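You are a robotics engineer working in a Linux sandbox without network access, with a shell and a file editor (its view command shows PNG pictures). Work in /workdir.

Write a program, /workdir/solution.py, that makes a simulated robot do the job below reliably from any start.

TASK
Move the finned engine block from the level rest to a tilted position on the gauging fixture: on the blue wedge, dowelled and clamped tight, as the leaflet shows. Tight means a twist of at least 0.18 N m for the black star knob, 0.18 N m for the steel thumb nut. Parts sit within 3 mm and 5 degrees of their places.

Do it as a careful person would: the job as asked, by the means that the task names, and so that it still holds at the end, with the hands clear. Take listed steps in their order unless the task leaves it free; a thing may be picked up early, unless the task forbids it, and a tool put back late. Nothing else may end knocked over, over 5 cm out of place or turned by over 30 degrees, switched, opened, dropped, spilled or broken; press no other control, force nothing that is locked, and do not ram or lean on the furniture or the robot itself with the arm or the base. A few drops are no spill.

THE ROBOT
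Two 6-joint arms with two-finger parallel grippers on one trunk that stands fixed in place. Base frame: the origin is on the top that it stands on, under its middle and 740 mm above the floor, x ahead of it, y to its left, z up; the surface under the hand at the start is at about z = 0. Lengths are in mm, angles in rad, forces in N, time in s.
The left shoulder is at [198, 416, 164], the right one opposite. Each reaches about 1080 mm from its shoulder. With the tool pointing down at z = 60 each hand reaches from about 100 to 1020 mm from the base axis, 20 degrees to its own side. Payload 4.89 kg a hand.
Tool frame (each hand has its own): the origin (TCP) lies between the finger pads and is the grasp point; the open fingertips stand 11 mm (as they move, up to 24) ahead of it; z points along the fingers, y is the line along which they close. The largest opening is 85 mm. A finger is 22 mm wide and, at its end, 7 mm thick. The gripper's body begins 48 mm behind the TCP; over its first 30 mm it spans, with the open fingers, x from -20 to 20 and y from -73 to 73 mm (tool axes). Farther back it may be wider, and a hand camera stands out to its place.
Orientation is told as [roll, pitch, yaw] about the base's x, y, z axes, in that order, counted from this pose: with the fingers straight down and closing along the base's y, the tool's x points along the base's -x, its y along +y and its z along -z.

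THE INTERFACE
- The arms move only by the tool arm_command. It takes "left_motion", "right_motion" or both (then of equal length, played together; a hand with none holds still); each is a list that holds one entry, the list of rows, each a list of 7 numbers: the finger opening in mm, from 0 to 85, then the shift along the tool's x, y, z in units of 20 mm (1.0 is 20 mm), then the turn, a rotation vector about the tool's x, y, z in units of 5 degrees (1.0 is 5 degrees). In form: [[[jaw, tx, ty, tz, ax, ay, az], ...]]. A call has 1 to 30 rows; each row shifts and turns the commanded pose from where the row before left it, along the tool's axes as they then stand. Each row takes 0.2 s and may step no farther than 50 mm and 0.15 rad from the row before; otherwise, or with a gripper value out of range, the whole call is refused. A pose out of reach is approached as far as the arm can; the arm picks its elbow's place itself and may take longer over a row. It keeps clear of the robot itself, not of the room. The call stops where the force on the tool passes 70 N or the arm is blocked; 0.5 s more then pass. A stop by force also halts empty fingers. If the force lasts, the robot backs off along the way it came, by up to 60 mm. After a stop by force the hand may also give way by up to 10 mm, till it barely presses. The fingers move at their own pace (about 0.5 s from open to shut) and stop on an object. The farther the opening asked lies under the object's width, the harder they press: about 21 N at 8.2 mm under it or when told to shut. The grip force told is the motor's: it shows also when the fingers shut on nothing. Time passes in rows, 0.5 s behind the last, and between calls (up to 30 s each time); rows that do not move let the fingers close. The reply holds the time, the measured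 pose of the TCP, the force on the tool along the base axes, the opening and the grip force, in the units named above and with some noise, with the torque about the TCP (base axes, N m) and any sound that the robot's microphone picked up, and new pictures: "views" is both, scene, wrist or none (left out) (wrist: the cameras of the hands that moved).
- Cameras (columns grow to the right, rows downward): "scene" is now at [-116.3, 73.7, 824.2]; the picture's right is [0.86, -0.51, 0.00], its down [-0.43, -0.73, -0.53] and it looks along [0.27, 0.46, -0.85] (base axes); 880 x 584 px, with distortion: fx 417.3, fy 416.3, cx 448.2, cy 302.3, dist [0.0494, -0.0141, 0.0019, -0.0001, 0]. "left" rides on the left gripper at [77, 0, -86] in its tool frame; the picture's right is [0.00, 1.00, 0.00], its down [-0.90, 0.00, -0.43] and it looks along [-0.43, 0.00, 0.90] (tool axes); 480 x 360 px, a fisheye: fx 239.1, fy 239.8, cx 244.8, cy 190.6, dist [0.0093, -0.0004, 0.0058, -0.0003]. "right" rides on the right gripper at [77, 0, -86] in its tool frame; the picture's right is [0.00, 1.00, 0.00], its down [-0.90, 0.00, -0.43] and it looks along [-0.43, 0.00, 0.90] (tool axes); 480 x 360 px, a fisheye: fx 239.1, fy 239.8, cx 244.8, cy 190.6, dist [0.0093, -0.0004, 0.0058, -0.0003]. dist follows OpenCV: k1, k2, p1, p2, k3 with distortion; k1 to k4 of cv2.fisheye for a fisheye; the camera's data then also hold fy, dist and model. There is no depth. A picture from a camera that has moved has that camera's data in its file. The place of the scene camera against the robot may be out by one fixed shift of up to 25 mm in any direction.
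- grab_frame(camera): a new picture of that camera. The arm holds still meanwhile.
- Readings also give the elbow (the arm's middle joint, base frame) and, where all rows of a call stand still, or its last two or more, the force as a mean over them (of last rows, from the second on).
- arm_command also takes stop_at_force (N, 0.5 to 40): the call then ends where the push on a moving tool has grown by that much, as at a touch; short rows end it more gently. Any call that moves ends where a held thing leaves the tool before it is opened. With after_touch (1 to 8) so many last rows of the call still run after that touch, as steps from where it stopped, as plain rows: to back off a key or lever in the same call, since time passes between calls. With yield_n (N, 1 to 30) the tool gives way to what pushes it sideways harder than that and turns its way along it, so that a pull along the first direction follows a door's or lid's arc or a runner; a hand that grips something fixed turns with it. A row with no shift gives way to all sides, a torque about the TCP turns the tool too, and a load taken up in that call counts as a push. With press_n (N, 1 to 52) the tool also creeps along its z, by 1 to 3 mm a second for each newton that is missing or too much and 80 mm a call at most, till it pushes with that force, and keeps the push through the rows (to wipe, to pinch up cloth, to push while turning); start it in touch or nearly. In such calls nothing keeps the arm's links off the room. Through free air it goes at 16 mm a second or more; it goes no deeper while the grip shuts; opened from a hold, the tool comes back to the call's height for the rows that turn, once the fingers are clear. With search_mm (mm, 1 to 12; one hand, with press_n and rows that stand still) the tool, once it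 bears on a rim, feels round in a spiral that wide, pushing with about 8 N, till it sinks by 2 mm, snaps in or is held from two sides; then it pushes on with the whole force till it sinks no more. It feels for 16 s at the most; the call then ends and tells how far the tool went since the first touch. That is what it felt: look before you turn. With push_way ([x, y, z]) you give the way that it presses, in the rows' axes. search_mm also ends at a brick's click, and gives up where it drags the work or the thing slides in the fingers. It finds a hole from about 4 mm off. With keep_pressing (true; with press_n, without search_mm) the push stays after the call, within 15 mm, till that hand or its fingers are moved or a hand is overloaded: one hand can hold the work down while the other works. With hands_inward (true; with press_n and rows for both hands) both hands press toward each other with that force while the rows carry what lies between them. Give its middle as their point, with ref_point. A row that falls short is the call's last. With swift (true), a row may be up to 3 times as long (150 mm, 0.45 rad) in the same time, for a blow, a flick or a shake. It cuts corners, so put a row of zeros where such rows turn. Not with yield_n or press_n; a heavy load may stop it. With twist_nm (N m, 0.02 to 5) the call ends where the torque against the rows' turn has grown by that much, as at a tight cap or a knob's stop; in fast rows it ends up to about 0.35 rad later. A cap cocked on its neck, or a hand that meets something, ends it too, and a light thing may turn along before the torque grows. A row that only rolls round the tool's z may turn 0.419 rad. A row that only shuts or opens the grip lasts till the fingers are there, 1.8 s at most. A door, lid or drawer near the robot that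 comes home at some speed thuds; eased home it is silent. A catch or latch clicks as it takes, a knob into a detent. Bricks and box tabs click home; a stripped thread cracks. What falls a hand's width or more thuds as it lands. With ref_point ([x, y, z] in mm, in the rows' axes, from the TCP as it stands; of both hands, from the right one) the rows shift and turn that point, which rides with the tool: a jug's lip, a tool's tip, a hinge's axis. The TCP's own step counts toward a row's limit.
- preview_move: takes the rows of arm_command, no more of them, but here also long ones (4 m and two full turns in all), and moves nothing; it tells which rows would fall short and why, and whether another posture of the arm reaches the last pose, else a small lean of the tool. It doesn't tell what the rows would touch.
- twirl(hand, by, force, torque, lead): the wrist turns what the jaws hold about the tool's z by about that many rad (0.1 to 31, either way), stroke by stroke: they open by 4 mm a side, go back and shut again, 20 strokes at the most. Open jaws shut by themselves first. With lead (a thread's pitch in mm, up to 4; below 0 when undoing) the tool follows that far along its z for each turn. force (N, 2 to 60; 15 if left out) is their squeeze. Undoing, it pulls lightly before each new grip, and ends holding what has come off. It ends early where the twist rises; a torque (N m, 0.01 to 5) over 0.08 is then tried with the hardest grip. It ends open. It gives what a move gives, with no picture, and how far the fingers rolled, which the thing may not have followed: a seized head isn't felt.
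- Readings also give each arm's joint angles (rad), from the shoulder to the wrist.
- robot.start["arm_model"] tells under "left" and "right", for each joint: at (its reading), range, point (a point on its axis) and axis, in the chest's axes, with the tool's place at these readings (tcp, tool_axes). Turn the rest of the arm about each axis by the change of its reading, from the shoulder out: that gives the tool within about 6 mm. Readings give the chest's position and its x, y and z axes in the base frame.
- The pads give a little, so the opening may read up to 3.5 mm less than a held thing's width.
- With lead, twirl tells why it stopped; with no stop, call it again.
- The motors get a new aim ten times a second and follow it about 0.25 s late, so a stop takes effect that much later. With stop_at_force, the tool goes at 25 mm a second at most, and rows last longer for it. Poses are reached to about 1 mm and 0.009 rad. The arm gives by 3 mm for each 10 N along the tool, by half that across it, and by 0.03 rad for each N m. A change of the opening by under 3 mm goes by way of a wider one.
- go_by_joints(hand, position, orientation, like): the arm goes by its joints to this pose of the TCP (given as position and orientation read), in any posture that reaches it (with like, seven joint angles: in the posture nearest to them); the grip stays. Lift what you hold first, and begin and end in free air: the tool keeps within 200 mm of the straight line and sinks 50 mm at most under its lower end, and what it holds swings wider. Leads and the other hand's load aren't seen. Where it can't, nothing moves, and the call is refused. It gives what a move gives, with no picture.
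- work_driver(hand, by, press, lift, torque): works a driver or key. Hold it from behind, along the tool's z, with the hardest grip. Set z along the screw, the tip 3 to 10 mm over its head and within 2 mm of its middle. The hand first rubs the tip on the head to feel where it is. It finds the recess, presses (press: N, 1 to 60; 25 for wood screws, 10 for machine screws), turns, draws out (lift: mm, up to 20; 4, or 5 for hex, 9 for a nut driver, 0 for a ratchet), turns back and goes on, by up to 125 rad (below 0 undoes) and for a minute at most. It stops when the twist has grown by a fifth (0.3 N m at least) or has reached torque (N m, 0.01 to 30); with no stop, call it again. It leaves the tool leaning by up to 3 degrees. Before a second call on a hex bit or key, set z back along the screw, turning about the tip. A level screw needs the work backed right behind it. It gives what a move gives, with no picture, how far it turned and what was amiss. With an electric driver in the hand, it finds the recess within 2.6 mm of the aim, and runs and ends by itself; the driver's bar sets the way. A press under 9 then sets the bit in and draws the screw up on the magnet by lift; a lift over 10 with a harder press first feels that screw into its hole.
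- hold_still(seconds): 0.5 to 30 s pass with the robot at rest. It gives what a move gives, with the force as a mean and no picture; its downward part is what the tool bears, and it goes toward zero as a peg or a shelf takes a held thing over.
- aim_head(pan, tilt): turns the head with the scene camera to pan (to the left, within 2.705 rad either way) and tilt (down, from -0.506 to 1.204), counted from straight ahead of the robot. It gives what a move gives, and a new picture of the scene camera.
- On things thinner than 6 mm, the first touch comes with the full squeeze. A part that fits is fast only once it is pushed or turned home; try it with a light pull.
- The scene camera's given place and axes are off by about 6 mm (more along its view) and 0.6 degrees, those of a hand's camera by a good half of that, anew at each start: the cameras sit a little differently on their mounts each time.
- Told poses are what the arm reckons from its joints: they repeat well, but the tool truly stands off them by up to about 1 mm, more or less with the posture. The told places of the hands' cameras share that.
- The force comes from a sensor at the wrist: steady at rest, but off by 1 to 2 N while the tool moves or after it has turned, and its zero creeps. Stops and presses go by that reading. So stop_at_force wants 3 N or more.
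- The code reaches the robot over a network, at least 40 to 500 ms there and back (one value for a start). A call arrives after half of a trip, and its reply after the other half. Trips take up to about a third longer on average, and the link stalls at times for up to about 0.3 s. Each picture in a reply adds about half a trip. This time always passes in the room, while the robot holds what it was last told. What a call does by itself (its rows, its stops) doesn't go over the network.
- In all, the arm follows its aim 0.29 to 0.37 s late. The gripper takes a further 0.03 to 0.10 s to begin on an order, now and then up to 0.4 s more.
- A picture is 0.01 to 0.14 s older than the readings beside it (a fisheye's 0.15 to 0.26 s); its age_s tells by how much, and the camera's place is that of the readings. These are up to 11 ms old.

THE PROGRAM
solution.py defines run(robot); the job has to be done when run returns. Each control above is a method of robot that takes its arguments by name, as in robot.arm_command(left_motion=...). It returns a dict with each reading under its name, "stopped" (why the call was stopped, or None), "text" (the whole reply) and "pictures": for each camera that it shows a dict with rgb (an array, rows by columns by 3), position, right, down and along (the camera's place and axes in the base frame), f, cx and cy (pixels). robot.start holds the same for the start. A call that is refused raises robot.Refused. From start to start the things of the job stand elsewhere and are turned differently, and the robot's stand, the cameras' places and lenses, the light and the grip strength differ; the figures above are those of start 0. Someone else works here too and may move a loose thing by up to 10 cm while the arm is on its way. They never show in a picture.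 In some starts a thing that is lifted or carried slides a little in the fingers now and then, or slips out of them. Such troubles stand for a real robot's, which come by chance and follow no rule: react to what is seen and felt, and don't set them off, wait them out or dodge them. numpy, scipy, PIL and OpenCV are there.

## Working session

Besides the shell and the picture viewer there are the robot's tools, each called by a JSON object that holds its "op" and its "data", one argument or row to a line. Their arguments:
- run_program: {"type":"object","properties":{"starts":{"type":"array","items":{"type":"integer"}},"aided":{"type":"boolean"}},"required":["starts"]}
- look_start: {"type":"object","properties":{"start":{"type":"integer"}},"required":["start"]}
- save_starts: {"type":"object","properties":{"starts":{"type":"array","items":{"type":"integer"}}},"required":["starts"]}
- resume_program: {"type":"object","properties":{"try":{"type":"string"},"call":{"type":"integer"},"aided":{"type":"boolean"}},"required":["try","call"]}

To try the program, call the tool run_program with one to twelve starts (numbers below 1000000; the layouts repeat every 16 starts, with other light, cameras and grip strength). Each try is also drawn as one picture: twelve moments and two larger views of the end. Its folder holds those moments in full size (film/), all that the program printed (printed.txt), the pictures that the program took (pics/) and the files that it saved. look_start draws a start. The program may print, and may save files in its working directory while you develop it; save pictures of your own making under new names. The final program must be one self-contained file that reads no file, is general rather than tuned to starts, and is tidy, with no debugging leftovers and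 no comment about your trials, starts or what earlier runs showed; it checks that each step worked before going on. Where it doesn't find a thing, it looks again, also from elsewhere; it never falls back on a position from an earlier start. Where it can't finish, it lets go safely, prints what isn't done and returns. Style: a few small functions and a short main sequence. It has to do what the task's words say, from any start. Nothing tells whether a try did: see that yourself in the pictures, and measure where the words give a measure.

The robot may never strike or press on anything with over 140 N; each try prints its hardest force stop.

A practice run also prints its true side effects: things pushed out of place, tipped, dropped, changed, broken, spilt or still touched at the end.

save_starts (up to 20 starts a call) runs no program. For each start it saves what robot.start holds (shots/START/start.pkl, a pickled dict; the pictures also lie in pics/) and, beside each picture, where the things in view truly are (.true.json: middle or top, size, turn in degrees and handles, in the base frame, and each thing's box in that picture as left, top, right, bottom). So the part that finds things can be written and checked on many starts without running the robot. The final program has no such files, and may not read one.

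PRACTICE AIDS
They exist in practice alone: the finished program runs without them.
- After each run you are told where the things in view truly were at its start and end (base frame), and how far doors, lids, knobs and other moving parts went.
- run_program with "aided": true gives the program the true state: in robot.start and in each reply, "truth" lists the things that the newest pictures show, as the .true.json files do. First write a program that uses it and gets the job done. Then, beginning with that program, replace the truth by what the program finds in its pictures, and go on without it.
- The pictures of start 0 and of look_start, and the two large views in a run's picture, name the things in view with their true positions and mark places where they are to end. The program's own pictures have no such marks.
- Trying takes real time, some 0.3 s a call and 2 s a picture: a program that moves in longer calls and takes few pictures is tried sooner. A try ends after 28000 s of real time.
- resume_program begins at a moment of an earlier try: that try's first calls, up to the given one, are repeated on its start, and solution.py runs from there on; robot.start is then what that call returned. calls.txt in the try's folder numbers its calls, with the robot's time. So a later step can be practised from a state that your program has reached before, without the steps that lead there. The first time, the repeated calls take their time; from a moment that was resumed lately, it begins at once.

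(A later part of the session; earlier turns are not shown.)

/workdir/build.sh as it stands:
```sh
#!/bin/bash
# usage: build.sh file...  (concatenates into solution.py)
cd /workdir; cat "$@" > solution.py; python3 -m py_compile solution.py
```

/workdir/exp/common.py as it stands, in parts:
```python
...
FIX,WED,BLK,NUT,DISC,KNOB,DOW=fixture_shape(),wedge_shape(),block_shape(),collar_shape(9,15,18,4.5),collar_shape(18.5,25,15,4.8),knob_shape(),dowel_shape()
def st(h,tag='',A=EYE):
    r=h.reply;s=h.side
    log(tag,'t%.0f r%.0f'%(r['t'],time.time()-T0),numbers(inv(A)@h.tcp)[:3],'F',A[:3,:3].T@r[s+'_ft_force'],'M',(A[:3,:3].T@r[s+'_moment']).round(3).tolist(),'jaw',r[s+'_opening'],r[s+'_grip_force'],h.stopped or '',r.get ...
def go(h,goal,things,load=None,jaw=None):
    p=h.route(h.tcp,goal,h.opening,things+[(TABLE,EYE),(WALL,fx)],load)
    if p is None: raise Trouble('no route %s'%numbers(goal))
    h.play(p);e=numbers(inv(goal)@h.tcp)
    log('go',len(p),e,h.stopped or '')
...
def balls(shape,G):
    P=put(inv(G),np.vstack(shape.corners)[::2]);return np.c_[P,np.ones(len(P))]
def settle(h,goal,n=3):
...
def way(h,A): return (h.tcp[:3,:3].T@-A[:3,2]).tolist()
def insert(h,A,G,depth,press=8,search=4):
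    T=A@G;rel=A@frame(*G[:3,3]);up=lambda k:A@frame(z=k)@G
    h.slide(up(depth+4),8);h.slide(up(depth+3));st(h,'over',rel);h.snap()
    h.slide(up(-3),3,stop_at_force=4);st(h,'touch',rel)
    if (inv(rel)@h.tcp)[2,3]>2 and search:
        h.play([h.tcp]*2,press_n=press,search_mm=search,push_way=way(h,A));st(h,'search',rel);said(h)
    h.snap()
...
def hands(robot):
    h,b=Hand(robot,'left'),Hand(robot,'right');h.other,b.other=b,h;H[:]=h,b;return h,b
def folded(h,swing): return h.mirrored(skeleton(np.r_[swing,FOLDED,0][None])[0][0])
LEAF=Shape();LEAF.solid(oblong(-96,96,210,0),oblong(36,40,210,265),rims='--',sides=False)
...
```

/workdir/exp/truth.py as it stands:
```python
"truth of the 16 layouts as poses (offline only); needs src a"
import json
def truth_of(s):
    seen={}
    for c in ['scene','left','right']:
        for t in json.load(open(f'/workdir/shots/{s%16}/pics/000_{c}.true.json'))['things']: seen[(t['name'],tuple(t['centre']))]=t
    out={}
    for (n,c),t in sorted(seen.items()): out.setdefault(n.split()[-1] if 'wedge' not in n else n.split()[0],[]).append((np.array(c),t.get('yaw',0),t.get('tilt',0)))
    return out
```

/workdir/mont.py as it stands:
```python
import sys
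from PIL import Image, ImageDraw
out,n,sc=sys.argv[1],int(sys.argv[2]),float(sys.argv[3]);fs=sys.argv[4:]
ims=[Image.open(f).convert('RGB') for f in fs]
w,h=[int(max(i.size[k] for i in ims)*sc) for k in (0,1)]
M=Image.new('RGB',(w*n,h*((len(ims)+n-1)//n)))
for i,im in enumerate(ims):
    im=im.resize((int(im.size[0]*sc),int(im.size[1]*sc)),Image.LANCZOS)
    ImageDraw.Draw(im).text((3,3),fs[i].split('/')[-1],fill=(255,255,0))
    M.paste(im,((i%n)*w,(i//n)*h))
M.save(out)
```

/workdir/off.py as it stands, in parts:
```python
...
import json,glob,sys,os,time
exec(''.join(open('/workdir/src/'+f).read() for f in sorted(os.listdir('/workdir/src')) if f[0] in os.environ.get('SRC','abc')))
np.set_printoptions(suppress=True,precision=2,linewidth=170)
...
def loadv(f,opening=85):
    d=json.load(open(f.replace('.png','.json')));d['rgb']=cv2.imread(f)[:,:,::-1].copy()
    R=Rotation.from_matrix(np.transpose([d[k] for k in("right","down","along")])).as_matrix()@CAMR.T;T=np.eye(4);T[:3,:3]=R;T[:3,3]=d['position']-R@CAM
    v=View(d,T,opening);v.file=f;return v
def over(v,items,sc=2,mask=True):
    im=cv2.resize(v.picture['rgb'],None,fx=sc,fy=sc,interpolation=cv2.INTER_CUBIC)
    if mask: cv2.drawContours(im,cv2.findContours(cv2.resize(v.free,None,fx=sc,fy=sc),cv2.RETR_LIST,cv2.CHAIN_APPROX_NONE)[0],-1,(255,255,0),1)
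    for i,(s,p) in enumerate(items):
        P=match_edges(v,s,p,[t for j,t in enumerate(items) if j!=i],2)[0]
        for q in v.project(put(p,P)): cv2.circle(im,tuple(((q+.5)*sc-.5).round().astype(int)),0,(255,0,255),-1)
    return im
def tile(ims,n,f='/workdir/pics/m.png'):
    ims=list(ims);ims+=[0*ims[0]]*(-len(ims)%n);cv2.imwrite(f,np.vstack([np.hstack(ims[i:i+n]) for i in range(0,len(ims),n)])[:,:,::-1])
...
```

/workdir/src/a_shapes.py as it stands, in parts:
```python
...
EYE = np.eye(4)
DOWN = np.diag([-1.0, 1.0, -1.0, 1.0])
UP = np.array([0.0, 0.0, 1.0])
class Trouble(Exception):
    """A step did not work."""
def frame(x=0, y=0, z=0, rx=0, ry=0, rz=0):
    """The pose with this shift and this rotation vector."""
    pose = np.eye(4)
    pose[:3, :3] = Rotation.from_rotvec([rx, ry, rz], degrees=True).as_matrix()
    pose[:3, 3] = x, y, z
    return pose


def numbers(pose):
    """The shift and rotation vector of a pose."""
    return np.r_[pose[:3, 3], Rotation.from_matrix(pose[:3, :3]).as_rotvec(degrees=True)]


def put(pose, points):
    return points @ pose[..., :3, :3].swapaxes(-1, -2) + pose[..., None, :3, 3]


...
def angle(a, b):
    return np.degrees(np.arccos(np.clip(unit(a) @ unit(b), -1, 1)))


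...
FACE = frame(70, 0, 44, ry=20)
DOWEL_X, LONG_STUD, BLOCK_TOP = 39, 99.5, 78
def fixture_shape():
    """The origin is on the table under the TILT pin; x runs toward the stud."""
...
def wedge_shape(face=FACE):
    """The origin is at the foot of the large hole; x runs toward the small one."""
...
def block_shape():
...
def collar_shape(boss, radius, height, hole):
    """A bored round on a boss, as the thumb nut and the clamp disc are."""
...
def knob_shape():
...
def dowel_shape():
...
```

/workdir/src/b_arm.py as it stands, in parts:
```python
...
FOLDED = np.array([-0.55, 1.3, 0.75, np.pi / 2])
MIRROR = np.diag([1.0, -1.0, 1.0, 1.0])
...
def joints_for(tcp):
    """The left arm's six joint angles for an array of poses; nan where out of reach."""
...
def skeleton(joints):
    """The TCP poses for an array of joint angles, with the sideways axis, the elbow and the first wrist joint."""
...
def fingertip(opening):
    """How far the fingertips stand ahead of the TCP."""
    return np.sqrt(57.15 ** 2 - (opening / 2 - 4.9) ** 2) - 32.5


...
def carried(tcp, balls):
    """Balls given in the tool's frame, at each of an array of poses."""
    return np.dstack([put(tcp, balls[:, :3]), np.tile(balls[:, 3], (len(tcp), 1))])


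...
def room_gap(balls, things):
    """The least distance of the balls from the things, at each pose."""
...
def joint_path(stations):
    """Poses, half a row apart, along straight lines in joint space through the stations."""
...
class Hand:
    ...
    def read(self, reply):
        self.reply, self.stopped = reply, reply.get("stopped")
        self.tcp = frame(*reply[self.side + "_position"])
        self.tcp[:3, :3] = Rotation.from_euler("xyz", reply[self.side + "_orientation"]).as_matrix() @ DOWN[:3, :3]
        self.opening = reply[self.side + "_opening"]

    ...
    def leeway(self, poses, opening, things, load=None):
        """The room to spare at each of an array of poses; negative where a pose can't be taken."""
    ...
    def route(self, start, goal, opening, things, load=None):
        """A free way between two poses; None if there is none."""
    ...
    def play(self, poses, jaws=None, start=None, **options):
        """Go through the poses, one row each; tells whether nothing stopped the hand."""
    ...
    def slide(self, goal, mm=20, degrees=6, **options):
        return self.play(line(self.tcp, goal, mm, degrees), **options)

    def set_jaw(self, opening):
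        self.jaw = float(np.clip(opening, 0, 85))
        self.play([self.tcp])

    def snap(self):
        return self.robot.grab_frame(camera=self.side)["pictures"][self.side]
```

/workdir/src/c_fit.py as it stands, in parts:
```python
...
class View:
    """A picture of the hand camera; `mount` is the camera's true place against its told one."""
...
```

View /workdir/pics/m.png

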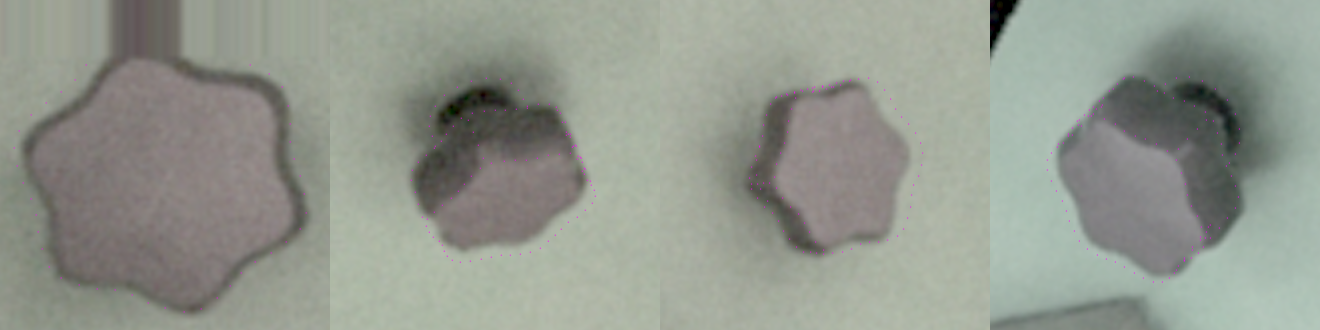

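```bash
cd /workdir && cat > src/d_parts.py <<'E'
# ---------------------------------------------------------------- the parts and their grips

SPREAD, BACK_OFF = 16, 50
ROUND = [frame(rz=turn) for turn in range(0, 360, 15)]
HALF_TURN = [EYE, frame(rz=180)]


@dataclass(eq=False)
class Kind:
    """A sort of part: `width` lies between the fingers, `sink` is how deep it slides onto its seat.

    `turns` leave it looking the same, `rests` are the ways it lies on a level surface (upright first),
    and `grips` are (cost, tool pose in the part's frame).
    """
    name: str
    shape: Shape
    width: float = 0
    sink: float = 0
    turns: list = field(default_factory=lambda: [EYE])
    rests: list = field(default_factory=lambda: [EYE])
    grips: list = field(default_factory=list)

    def grip_at(self, point, depth, leans, cost=0):
        """Add grips that close along the y of `point`, lean about it and reach `depth` past it."""
        self.grips += [(cost + (abs(lean) / 18) ** 2 + (lean < 0), point @ frame(ry=lean) @ DOWN @ frame(z=depth - fingertip(self.width)))
                       for lean in leans]
        return self


@dataclass(eq=False)
class Part:
    kind: Kind
    pose: np.ndarray
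    fitted: bool = False


def lying(radius, middle, tilt=90):
    return frame(z=radius, ry=tilt) @ frame(z=-middle)


def collar(name, boss, radius, height, hole, sink):
    kind = Kind(name, collar_shape(boss, radius, height, hole), 2 * radius, sink, ROUND,
                [EYE, frame(z=height, ry=180), lying(radius, height / 2)])
    return kind


LEANS = (0, 10, -10, 20, -20, 30, -30, 40, -40, 50, -50)
FIXTURE = Kind("fixture", fixture_shape())
WEDGE = Kind("blue wedge", wedge_shape(), 8, 21)
for turn in (90, -90):
    WEDGE.grip_at(FACE @ frame(z=72, rz=turn), 18, (20, -20, 30, -30))
NUT = collar("thumb nut", 9, 15, 18, 4.5, 13).grip_at(frame(z=11), 5, LEANS)
DISC = collar("clamp disc", 18.5, 25, 15, 4.8, 26.5)
for lean in LEANS:
    DISC.grip_at(frame(z=6.5 + 11 * np.sin(np.radians(abs(lean)))), 0, [lean])
KNOB = Kind("star knob", knob_shape(), 36, 11.5, ROUND, [EYE, frame(z=26.5, ry=180), lying(17, 20, 70)])
KNOB.grip_at(frame(z=20), 7, LEANS)
DOWEL = Kind("dowel", dowel_shape(), 12, 16, ROUND + [frame(z=36, rx=180) @ turn for turn in ROUND], [EYE, lying(6, 18)])
DOWEL.grip_at(frame(z=28), 5, LEANS).grip_at(frame(z=28), 3, (65, -65))
BLOCK = Kind("engine block", block_shape(), 55.6, LONG_STUD, HALF_TURN,
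             [EYE, frame(z=28, rx=90) @ frame(z=-39), frame(z=BLOCK_TOP, rx=180)])
BLOCK.grip_at(frame(z=58), 14, LEANS).grip_at(frame(z=58, rz=90), 14, LEANS)


def roomiest(hand, kind, pose, grip, things, lift):
    """Of the tool poses that hold the part with this grip, the one with the most room, and its score."""
    poses, wide = pose @ np.array(kind.turns) @ grip, kind.width + SPREAD
    room = np.array([hand.leeway(poses, kind.width, things), hand.leeway(poses, wide, things),
                     hand.leeway(poses @ frame(z=-BACK_OFF), wide, things), hand.leeway(frame(*lift) @ poses, kind.width, things)])
    roll = np.nan_to_num(joints_for(poses)[:, 5])
    scores = np.where(room.min(0) > 1, np.minimum(room, 12).mean(0) - 0.3 * abs(roll), -np.inf)
    return poses[scores.argmax()], scores.max()
E
cat > exp/m4.py <<'E'
def plan(h,kind,pose,seat,things,up):
    R=[]
    for c,G in kind.grips:
        a,sa=roomiest(h,kind,pose,G,things,40*UP)
        if sa<-50: continue
        b,sb=roomiest(h,kind,seat,G,things,up*(kind.sink+15));R.append((sa+sb-c,c,a,b,G))
    R.sort(key=lambda r:-r[0]);log(kind.name,[(round(r[0],1),round(r[1],1)) for r in R[:6]]);return R[0]
def move(h,kind,pose,seat,things,press=0):
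    up=seat[:3,2];sc,c,a,b,G=plan(h,kind,pose,seat,things,up)
    if sc<-50: raise Trouble('no plan '+kind.name)
    h.jaw=kind.width+SPREAD;go(h,a@frame(z=-BACK_OFF),things+[(kind.shape,pose)]);h.snap();h.slide(a,stop_at_force=10);h.slide(a);st(h,'down',a);f0=h.reply['left_ft_force'][2];h.set_jaw(0);st(h,'shut',a);D=inv(a)@h.tcp
    h.slide(frame(z=40)@a,8);h.read(h.robot.hold_still(seconds=.5));st(h,'lifted %.1f'%(f0-h.reply['left_ft_force'][2]));h.snap()
    b=b@frame(D[0,3],0,D[2,3]);at=lambda k:frame(*up*k)@b;rel=frame(*b[:3,3])@frame(rx=numbers(seat)[3]*0);rel[:3,:3]=seat[:3,:3]
    go(h,at(kind.sink+15),things,balls(kind.shape,G));h.slide(at(kind.sink+4));h.slide(at(kind.sink+3));st(h,'over',rel);h.snap()
    h.slide(at(-4),4,stop_at_force=5);st(h,'touch',rel)
    if press: h.play([h.tcp]*6,press_n=press,push_way=way(h,seat));st(h,'press',rel)
    h.snap();h.set_jaw(kind.width+12);st(h,'open',rel);h.slide(h.tcp@frame(z=-BACK_OFF));h.snap()
TH=[(FIX,fx),(WED,w1),(NUT.shape,n1),(WED,frame(365,284,rz=-90)),(LEAF,frame(546,481,rz=-6))]
def run(robot):
    h,b=hands(robot);b.jaw=40
    b.slide(b.tcp@frame(z=-110));go(b,folded(b,1),TH)
    F=w1@FACE;d1,d2,bl=frame(163,714),frame(195,674),frame(384,658,rz=87);s1,s2=F@frame(-39,0,-16),F@frame(39,0,-16)
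    move(h,DOWEL,d2,s1,TH+[(DOW,d1),(BLK,bl)],8)
    move(h,DOWEL,d1,s2,TH+[(DOW,s1),(BLK,bl)],8)
    move(h,DISC,frame(205,791),frame(130,130),TH+[(DOW,s1),(DOW,s2),(BLK,bl)])
    move(h,BLOCK,bl,F,TH+[(DOW,s1),(DOW,s2)],8)
    move(h,DISC,frame(130,130),F@frame(z=73),TH+[(BLK,F)],5)
    move(h,KNOB,frame(504,749),F@frame(z=88),TH+[(BLK,F),(DISC.shape,F@frame(z=73))])
E
sed -i 's/^FIX,WED,BLK,NUT,DISC,KNOB,DOW=.*/FIX,WED,BLK,DOW=FIXTURE.shape,WEDGE.shape,BLOCK.shape,DOWEL.shape/' exp/common.py
sed -i "s/os.environ.get('SRC','abc')/os.environ.get('SRC','abcd')/" off.py
cat > exp/offhand.py <<'E'
exec(open('/workdir/off.py').read())
os.chdir('/tmp');exec(open('/workdir/exp/common.py').read());exec(open('/workdir/exp/truth.py').read());os.chdir('/workdir')
log=print
class R: pass
def mk(jl=np.r_[1,FOLDED,0],jr=np.r_[1,FOLDED,0]):
    r=R();r.start={}
    for s,j,fl in(('left',jl,EYE),('right',jr,MIRROR)):
        T=fl@skeleton(np.array(j)[None])[0][0]@fl
        r.start[s+'_position']=T[:3,3];r.start[s+'_orientation']=Rotation.from_matrix(T[:3,:3]@DOWN[:3,:3]).as_euler('xyz');r.start[s+'_opening']=85;r.start[s+'_joint angles']=np.insert(j,2,0)
    return hands(r)
E
cat > /tmp/t6.py <<'E'
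exec(open('/workdir/exp/offhand.py').read());exec(open('/workdir/exp/m4.py').read())
h,b=mk();F=w1@FACE;d1,d2,bl=frame(163,714),frame(195,674),frame(384,658,rz=87);s1,s2=F@frame(-39,0,-16),F@frame(39,0,-16)
for kind,p,s,th in((DOWEL,d2,s1,TH+[(DOW,d1),(BLK,bl)]),(DOWEL,d1,s2,TH+[(DOW,s1),(BLK,bl)]),(DISC,frame(205,791),frame(130,130),TH+[(BLK,bl)]),(BLOCK,bl,F,TH),(DISC,frame(130,130),F@frame(z=73),TH+[(BLK,F)]),(DISC,frame(205,791),F@frame(z=73),TH+[(BLK,F)]),(KNOB,frame(504,749),F@frame(z=88),TH+[(BLK,F)])):
    t=time.time();r=plan(h,kind,p,s,th,s[:3,2]);print(round(time.time()-t,1),joints_for(r[2]),joints_for(r[3]),round(angle(-r[4][:3,2],UP)))
E
python3 /tmp/t6.py
```

```text
dowel [(np.float64(20.3), 0.3), (np.float64(18.8), 1.2), (np.float64(18.5), 1.3), (np.float64(16.9), 2.2), (np.float64(16.7), 2.8), (np.float64(14.7), 3.8)]
0.6 [-1.49 -0.16  2.53  2.22  1.65 -0.44] [-0.76 -0.57  2.64  2.15  1.77  0.29] 10
dowel [(np.float64(19.4), 0.3), (np.float64(18.6), 1.2), (np.float64(18.1), 1.3), (np.float64(17.2), 2.2), (np.float64(16.7), 2.8), (np.float64(14.9), 3.8)]
0.6 [-1.52 -0.12  2.56  2.43  1.75 -1.52] [-0.16 -0.37  2.71  2.33  2.08 -1.19] 10
clamp disc [(np.float64(23.6), 0.3), (np.float64(22.7), 1.2), (np.float64(22.4), 1.3), (np.float64(21.8), 0.0), (np.float64(21.3), 2.2), (np.float64(21.2), 2.8)]
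0.3 [-1.52  0.17  2.27  2.27  1.61 -0.2 ] [ 0.86 -0.09  2.54  2.28  1.56  0.07] 10
engine block [(np.float64(23.5), 0.0), (np.float64(23.5), 0.0), (np.float64(23.3), 0.3), (np.float64(22.9), 0.3), (np.float64(22.4), 1.2), (np.float64(21.8), 1.3)]
0.3 [-0.97  0.02  2.36  2.38  1.57 -1.03] [-0.48 -0.7   2.68  2.15  1.88 -0.5 ] 0
clamp disc [(np.float64(20.3), 0.0), (np.float64(20.2), 0.3), (np.float64(19.5), 1.2), (np.float64(18.7), 1.3), (np.float64(18.0), 2.8), (np.float64(17.8), 2.2)]
0.3 [ 0.87 -0.16  2.66  2.5   1.57  0.08] [-0.41 -0.75  2.6   2.    1.89 -0.44] 0
clamp disc [(np.float64(19.3), 1.2), (np.float64(17.9), 2.8), (np.float64(17.8), 2.2), (np.float64(16.3), 3.8), (np.float64(15.8), 4.9), (np.float64(14.7), 0.3)]
0.3 [-1.37  0.23  2.19  2.19  1.83 -0.81] [-0.3  -0.4   2.39  1.73  1.99 -0.18] 20
star knob [(np.float64(23.8), 0.0), (np.float64(23.6), 0.3), (np.float64(22.7), 1.2), (np.float64(21.9), 1.3), (np.float64(21.2), 2.8), (np.float64(21.0), 2.2)]
0.4 [-0.88  0.39  1.98  2.36  1.57  0.43] [-0.37 -0.76  2.54  1.91  1.89  0.13] 0
```

```bash
cd /workdir && tail -1 runs/025_start2/calls.txt; python3 - <<'E'
s=open('exp/m4.py').read()
s=s.replace("    move(h,DISC,frame(205,791),frame(130,130),TH+[(DOW,s1),(DOW,s2),(BLK,bl)])\n","").replace("move(h,DISC,frame(130,130),","move(h,DISC,frame(205,791),")
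s=s.replace("(round(r[0],1),round(r[1],1))","(round(float(r[0]),1),round(r[1],1))")
open('exp/m4.py','w').write(s)
E
./build.sh src/a_shapes.py src/b_arm.py src/d_parts.py exp/common.py exp/m4.py
```

```text
211 348.5 s arm_command
```

{"op": "resume_program", "data": {
  "try": "025_start2",
  "call": 211
}}

```text
start 2: the program ran to its end; ended at 492 s after 91 calls; force stops 0; side effects: none; picture: runs/026_start2/film.png
truly, at the start (base frame, mm): blue tilt wedge middle [260.0, 187.0, 50.0], turned -90.0 degrees; steel dowel middle [163.0, 714.0, 18.0], turned -36.0 degrees; steel dowel middle [195.0, 674.0, 18.0], turned 22.0 degrees; finned engine block middle [384.0, 658.0, 39.0], turned 87.0 degrees; brass clamp disc middle [205.0, 791.0, 8.0], turned 100.0 degrees; steel thumb nut middle [193.0, 894.0, 9.0], turned -135.0 degrees; black star knob middle [504.0, 749.0, 13.0], turned 162.0 degrees; hinge pin middle [385.0, -63.0, 47.0], turned -90.0 degrees; dowel holder middle [330.0, 840.0, 8.0], turned -90.0 degrees; nylon washer middle [320.0, -37.0, 21.0], turned -90.0 degrees; hinge pin middle [385.0, -167.0, 47.0], turned -90.0 degrees; nylon washer middle [320.0, -89.0, 21.0], turned -90.0 degrees; red locking cap middle [320.0, -141.0, 18.0], turned 0.0 degrees; peg board middle [320.0, -115.0, 13.0], turned -90.0 degrees; flanged bush middle [255.0, -37.0, 18.0], turned -90.0 degrees; red tilt wedge middle [365.0, 194.0, 58.0], turned -90.0 degrees
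truly, at the end (base frame, mm): blue tilt wedge middle [285.0, 462.0, 66.0], turned -90.0 degrees; finned engine block middle [291.0, 454.0, 114.0], turned 89.0 degrees; brass clamp disc middle [209.0, 230.0, 8.0], turned 14.0 degrees; steel thumb nut middle [285.0, 400.0, 33.0], turned 170.0 degrees; black star knob middle [288.0, 442.0, 149.0], turned 158.0 degrees; leaflet middle [546.0, 481.0, 133.0], turned -96.0 degrees; red tilt wedge middle [365.0, 194.0, 58.0], turned -90.0 degrees
```

```bash
cd /workdir && cut -c1-175 runs/026_start2/log.txt | sed 's/np.float64//g; s/ r[0-9]* / /'; ls runs/026_start2/pics/*left.png | tail -26 | head -1; python3 mont.py pics/m.png 5 0.6 $(ls runs/026_start2/pics/*left.png | tail -25)
```

```text
go 27 [ 0.77  1.25  0.79 -0.   -0.11 -0.11] 
dowel [(20.3, 0.3), (18.8, 1.2), (18.5, 1.3), (16.9, 2.2), (16.7, 2.8), (14.7, 3.8)]
go 30 [-0.28 -0.19 -0.58  0.29  0.08 -0.05] 
down t368 [-0.81  0.39 -0.41] F [-0.29  0.2  -0.36] M [0.045, 0.056, -0.002] jaw 28.4 0.1  
shut t369 [-0.77  0.25 -0.4 ] F [-0.05  0.19 -0.42] M [0.035, 0.002, 0.006] jaw 12.1 19.6  
lifted 0.8 t372 [196.6 676.4  87.4] F [-0.3  0.5 -0.5] M [-0.08, -0.04, 0.01] jaw 12.1 19.9  
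go 14 [ 0.73 -0.17  0.1  -0.1  -0.11 -0.07] 
over t378 [-0.29 -0.22 19.49] F [ 0.67 -0.6   0.78] M [0.111, 0.13, -0.013] jaw 12.1 19.8  
touch t380 [-0.56  0.48  3.85] F [-0.04 -0.1   0.41] M [0.044, -0.02, 0.026] jaw 12.1 20.4 stopped in row 6 (left hand): the force on the tool changed by as much as was a
press t382 [-0.49  0.58  3.66] F [-0.2  -0.8   8.44] M [-0.013, 0.03, 0.006] jaw 12.1 19.2  
open t384 [-0.49  0.58  3.66] F [-0.09  0.1  -0.03] M [-0.019, -0.03, -0.007] jaw 24.0 0.0  
dowel [(19.4, 0.3), (18.6, 1.2), (18.1, 1.3), (17.2, 2.2), (16.7, 2.8), (14.9, 3.8)]
go 9 [ 0.66  0.3  -0.31  0.21  0.2   0.11] 
down t393 [-0.07 -0.4   0.44] F [-0.06  0.1  -0.21] M [0.031, 0.01, -0.005] jaw 28.1 0.1  
shut t394 [-0.05 -0.4   0.34] F [ 0.32  0.2  -0.65] M [0.049, -0.03, 0.009] jaw 12.1 19.8  
lifted 0.8 t397 [166.2 714.   87.2] F [-0.2  0.4 -0.6] M [-0.08, -0.02, 0.0] jaw 12.1 20.2  
go 22 [-0.83 -0.24  1.14 -0.1   0.16  0.03] 
over t404 [ 0.34 -0.2  19.19] F [ 1.48 -0.7  -2.02] M [-0.025, 0.25, -0.02] jaw 12.1 20.0  
touch t406 [-0.11  0.1   4.34] F [ 0.01 -0.2   0.85] M [-0.105, 0.01, 0.026] jaw 12.1 19.7 stopped in row 6 (left hand): the force on the tool changed by as much as was a
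press t408 [0.02 0.4  4.28] F [ 0.25 -3.4   8.07] M [-0.15, -0.02, 0.031] jaw 12.1 19.7  
open t411 [0.02 0.2  4.28] F [ 0.44  0.2  -0.05] M [-0.035, 0.05, 0.009] jaw 24.0 0.0  
engine block [(23.5, 0.0), (23.5, 0.0), (23.3, 0.3), (22.9, 0.3), (22.4, 1.2), (21.8, 1.3)]
go 10 [ 0.09 -0.2   1.06  0.52  0.4  -0.02] 
down t419 [ 0.5  -0.03  0.56] F [0.11 0.19 0.  ] M [0.04, -0.002, -0.01] jaw 72.1 0.0  
shut t421 [ 0.49 -0.13  0.46] F [-0.45  0.92  0.  ] M [0.044, 0.068, 0.01] jaw 55.9 19.8  
lifted 4.0 t424 [384.8 657.9 103.7] F [ 0.1  0.4 -4. ] M [-0.07, 0.02, 0.0] jaw 55.9 19.6  
go 10 [ 0.31 -0.17  1.18  0.18 -0.01 -0.13] 
over t429 [ -0.79   0.19 102.22] F [ 1.55 -0.5  -3.37] M [-0.032, 0.0, -0.001] jaw 55.9 19.7  
touch t434 [-0.71 -0.71 28.61] F [ 1.38 -0.2  -2.05] M [-0.019, 0.04, -0.007] jaw 55.9 19.7 stopped in row 21 (left hand): the force on the tool changed by as much as was
press t436 [-1.51  0.09 27.89] F [ 1.18 -1.4   4.37] M [-0.079, 0.1, -0.018] jaw 55.9 19.4  
open t438 [-1.39 -0.01 28.14] F [ 1.22 -0.2   0.44] M [0.032, -0.03, -0.031] jaw 68.0 0.9  
clamp disc [(19.3, 1.2), (17.9, 2.8), (17.8, 2.2), (16.3, 3.8), (15.8, 4.9), (14.7, 0.3)]
go 23 [ 0.5   0.55 -1.86 -0.18 -0.4  -0.13] 
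down t449 [-0.16  0.14 -0.06] F [ 0.06 -0.17  0.13] M [-0.024, -0.015, -0.009] jaw 66.8 0.0  
shut t451 [0.02 0.6  0.  ] F [ 0.53 -0.51  0.08] M [-0.098, -0.046, -0.025] jaw 49.1 19.8  
lifted 1.9 t454 [211.1 794.9  70.1] F [ 0.3 -0.5 -2. ] M [0.09, 0.02, -0.03] jaw 49.1 20.0  
go 23 [ 1.42 -1.29  1.25 -0.35 -0.1   0.07] 
over t461 [-0.21  0.24 29.73] F [ 2.43 -0.6  -0.82] M [0.011, 0.24, -0.06] jaw 49.1 19.4  
touch t462 [-0.42  0.34 29.44] F [ 0.69 -0.1  -2.2 ] M [-0.003, -0.03, 0.009] jaw 48.8 19.6 stopped in row 2 (left hand): the force on the tool changed by as much as was 
press t464 [-0.17  0.44 29.32] F [-0.33 -0.9   2.65] M [-0.028, 0.0, -0.01] jaw 48.8 19.7  
open t466 [-0.36  0.34 29.57] F [-0.32  0.   -0.01] M [-0.0, -0.04, -0.0] jaw 62.7 0.0  
star knob [(23.8, 0.0), (23.5, 0.3), (22.3, 1.2), (21.8, 1.3), (20.5, 2.2), (20.5, 2.8)]
go 20 [-0.12  1.48  1.03  0.    0.17 -0.29] 
down t477 [ 0.28 -0.49 -0.17] F [ 0.1  -0.03  0.3 ] M [-0.005, -0.019, 0.01] jaw 52.9 0.1  
shut t478 [ 0.19 -0.46 -0.17] F [ 0.27  0.24 -0.3 ] M [0.033, -0.03, 0.02] jaw 38.8 20.2  
lifted 0.5 t481 [503.8 749.2  75.7] F [ 0.1 -0.2 -0.8] M [0.03, 0.02, -0.01] jaw 38.8 19.8  
go 19 [-1.94  0.04 -4.03 -0.08 -0.35 -0.05] 
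over t488 [ 0.13  0.66 14.55] F [ 1.71  6.4  13.71] M [0.004, 0.14, 0.076] jaw 38.8 20.3  
touch t489 [ 0.58 -0.24 12.16] F [0.47 0.8  0.17] M [0.0, 0.05, 0.0] jaw 38.8 19.1 stopped in row 3 (left hand): the force on the tool changed by as much as was asked; th
open t491 [ 0.79 -1.24 12.45] F [0.34 0.3  0.23] M [-0.038, 0.05, -0.014] jaw 48.5 0.1  
runs/026_start2/pics/257_left.png
```

View /workdir/pics/m.png

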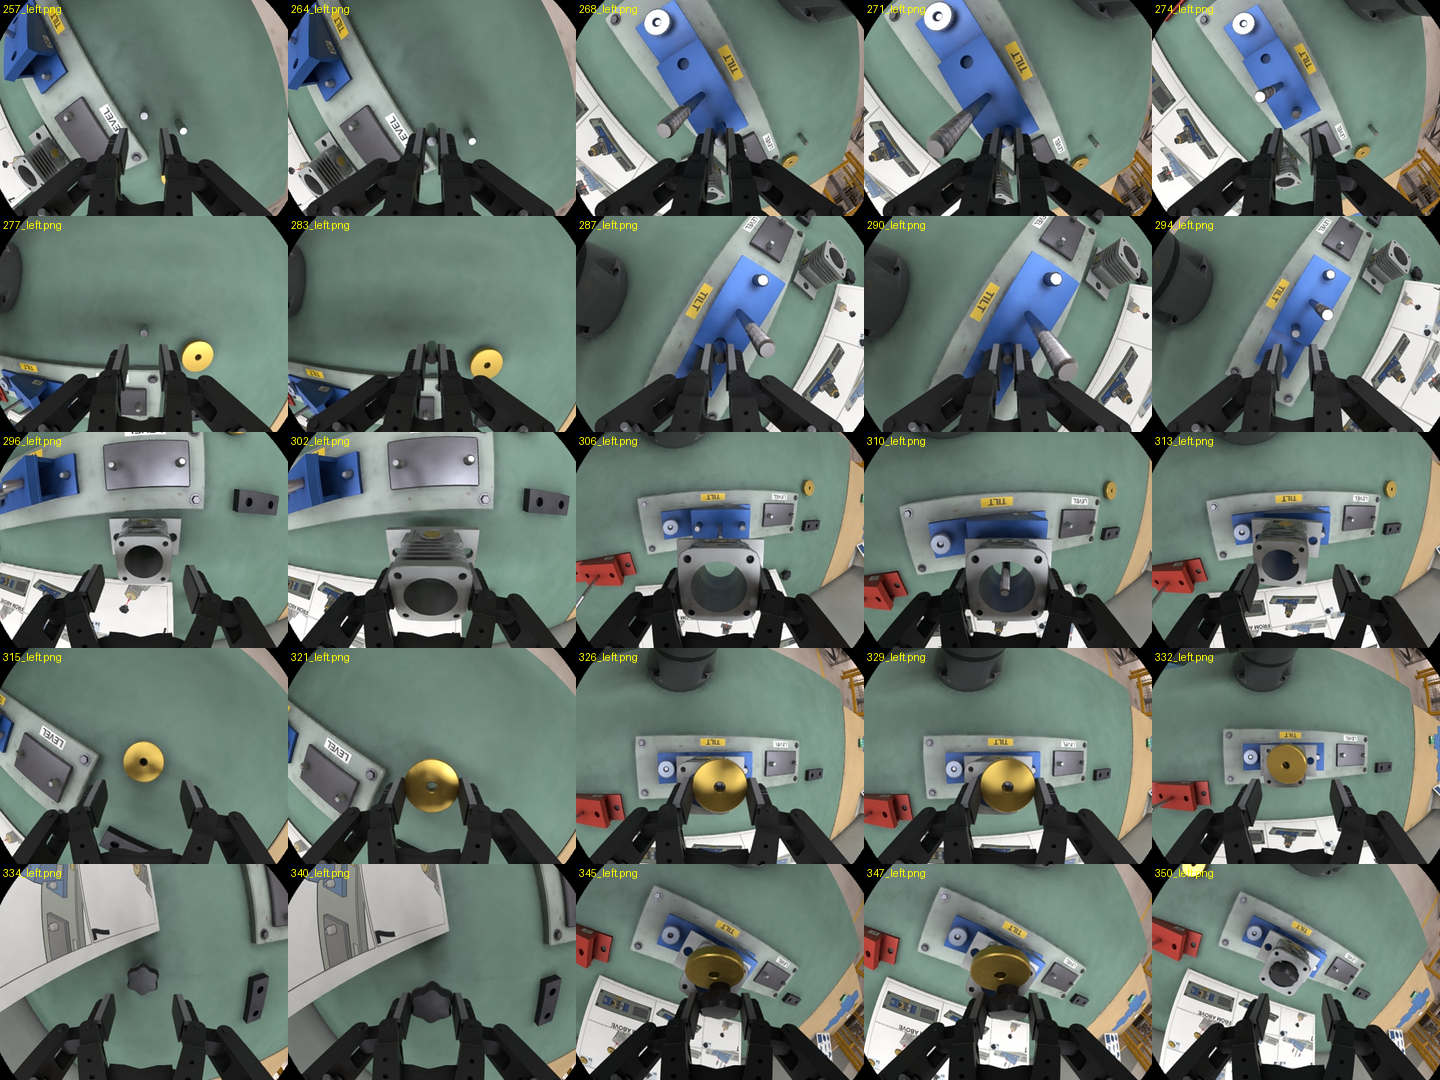

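```bash
cd /workdir && cat > /tmp/t7.py <<'E'
exec(open('/workdir/exp/offhand.py').read())
D='runs/026_start2/pics/%d_left.png'
V=[loadv(D%k,j) for k,j in((257,28),(268,12),(274,24),(287,12),(294,24),(296,72),(315,66),(302,56))]
p,s=fit(FIX,fx,V,(3,3,1,.2,.2,1),others=[(WED,w1)],reaches=(8,6,4,3,2,1.5,1.5),calibrate=True);print(eul(p),s,numbers(View.mount))
pw,s=fit(WED,w1,V,(3,3,3,1,1,1));print(eul(pw),s)
pb,s=fit(BLK,frame(384,658,rz=87),[V[5]],(3,3,.1,.1,.1,3));print(eul(pb),s)
ims=[];G0=None
for k in (302,306,310):
    v=loadv(D%k,56)
    if G0 is None: G0=inv(v.tcp)@frame(z=40)@frame(384,658,rz=87);print(eul(G0))
    p,s=fit(BLK,v.tcp@G0,[v],(4,4,4,5,5,5),pivot=v.tcp,reaches=(8,6,4,3,2,1.5));print(k,numbers(inv(v.tcp)@p@inv(G0)),round(s,2),eul(inv(w1@FACE)@p));ims.append(over(v,[(BLK,p)],3,False)[300:1000,350:1100])
tile(ims[:3:2],2)
E
python3 /tmp/t7.py
```

```text
[286.26 558.97  -1.13  -0.02   0.37 -89.92] 0.7598615288734436 [ 1.93  2.19  0.13 -0.12  0.33 -0.11]
[286.33 559.48  15.33   0.09   0.14 -89.96] 0.7096502184867859
[385.03 656.71  -0.01   0.01  -0.05  87.4 ] 0.8671367764472961
[  1.39   0.02  63.56 179.66   0.03  89.97]
302 [-1.88 -0.56 -1.2  -0.48  0.01 -0.24] 0.77 [-151.31  100.88  -75.09   -1.     19.49  177.07]
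306 [-1.73  0.04  3.46  0.4   0.96 -1.67] 0.22 [  -0.29   -0.34   98.81    0.81    0.22 -178.58]
310 [-1.26 -0.53  2.17  0.17 -0.55  0.99] 0.28 [ -0.56   0.41  25.64  -0.64  -0.23 178.77]
```

View /workdir/pics/m.png

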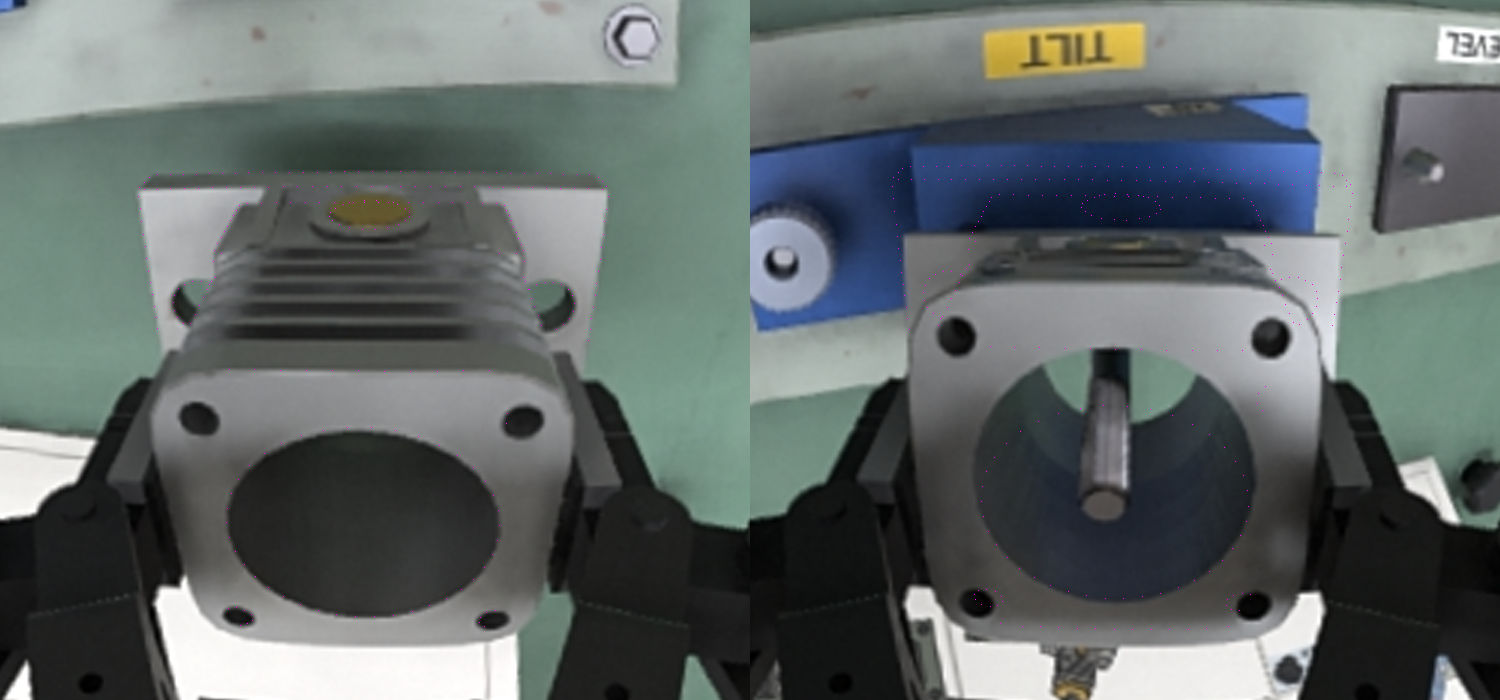

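```bash
cd /workdir && python3 - <<'E'
s=open('exp/common.py').read()
s=s.replace("P=put(inv(G),np.vstack(shape.corners)[::2]);return np.c_[P,np.ones(len(P))]","P=put(inv(G),shape.edges[::4,:3]);return np.c_[P,np.ones(len(P))]")
open('exp/common.py','w').write(s)
E
cat > /tmp/t6.py <<'E'
exec(open('/workdir/exp/offhand.py').read());exec(open('/workdir/exp/m4.py').read())
h,b=mk();F=w1@FACE;bl=frame(384,658,rz=87)
sc,c,a,b,G=plan(h,BLOCK,bl,F,TH,F[:3,2]);s=frame(z=40)@a;e=frame(*F[:3,2]*114.5)@b
p=joint_path(joints_for(np.array([s,e])));print(len(p)//2,room_gap(carried(p,balls(BLK,G)),TH),len(balls(BLK,G)))
print(len(h.route(s,e,56,TH,balls(BLK,G))))
E
python3 /tmp/t6.py; grep -n . runs/026_start2/calls.txt | sed -n '250,256p'
```

```text
engine block [(23.5, 0.0), (23.5, 0.0), (23.3, 0.3), (22.9, 0.3), (22.4, 1.2), (21.8, 1.3)]
10 [25.   25.   25.   25.   25.   25.   25.   25.   25.   25.   25.   25.   21.36 14.6   7.47  1.33 -1.    2.81  9.64 18.69] 238
17
250:250 415.6 s arm_command
251:251 415.6 s grab_frame
252:252 418.4 s arm_command
253:253 419.4 s arm_command
254:254 421.2 s arm_command
255:255 423.2 s arm_command
256:256 424.3 s hold_still
```

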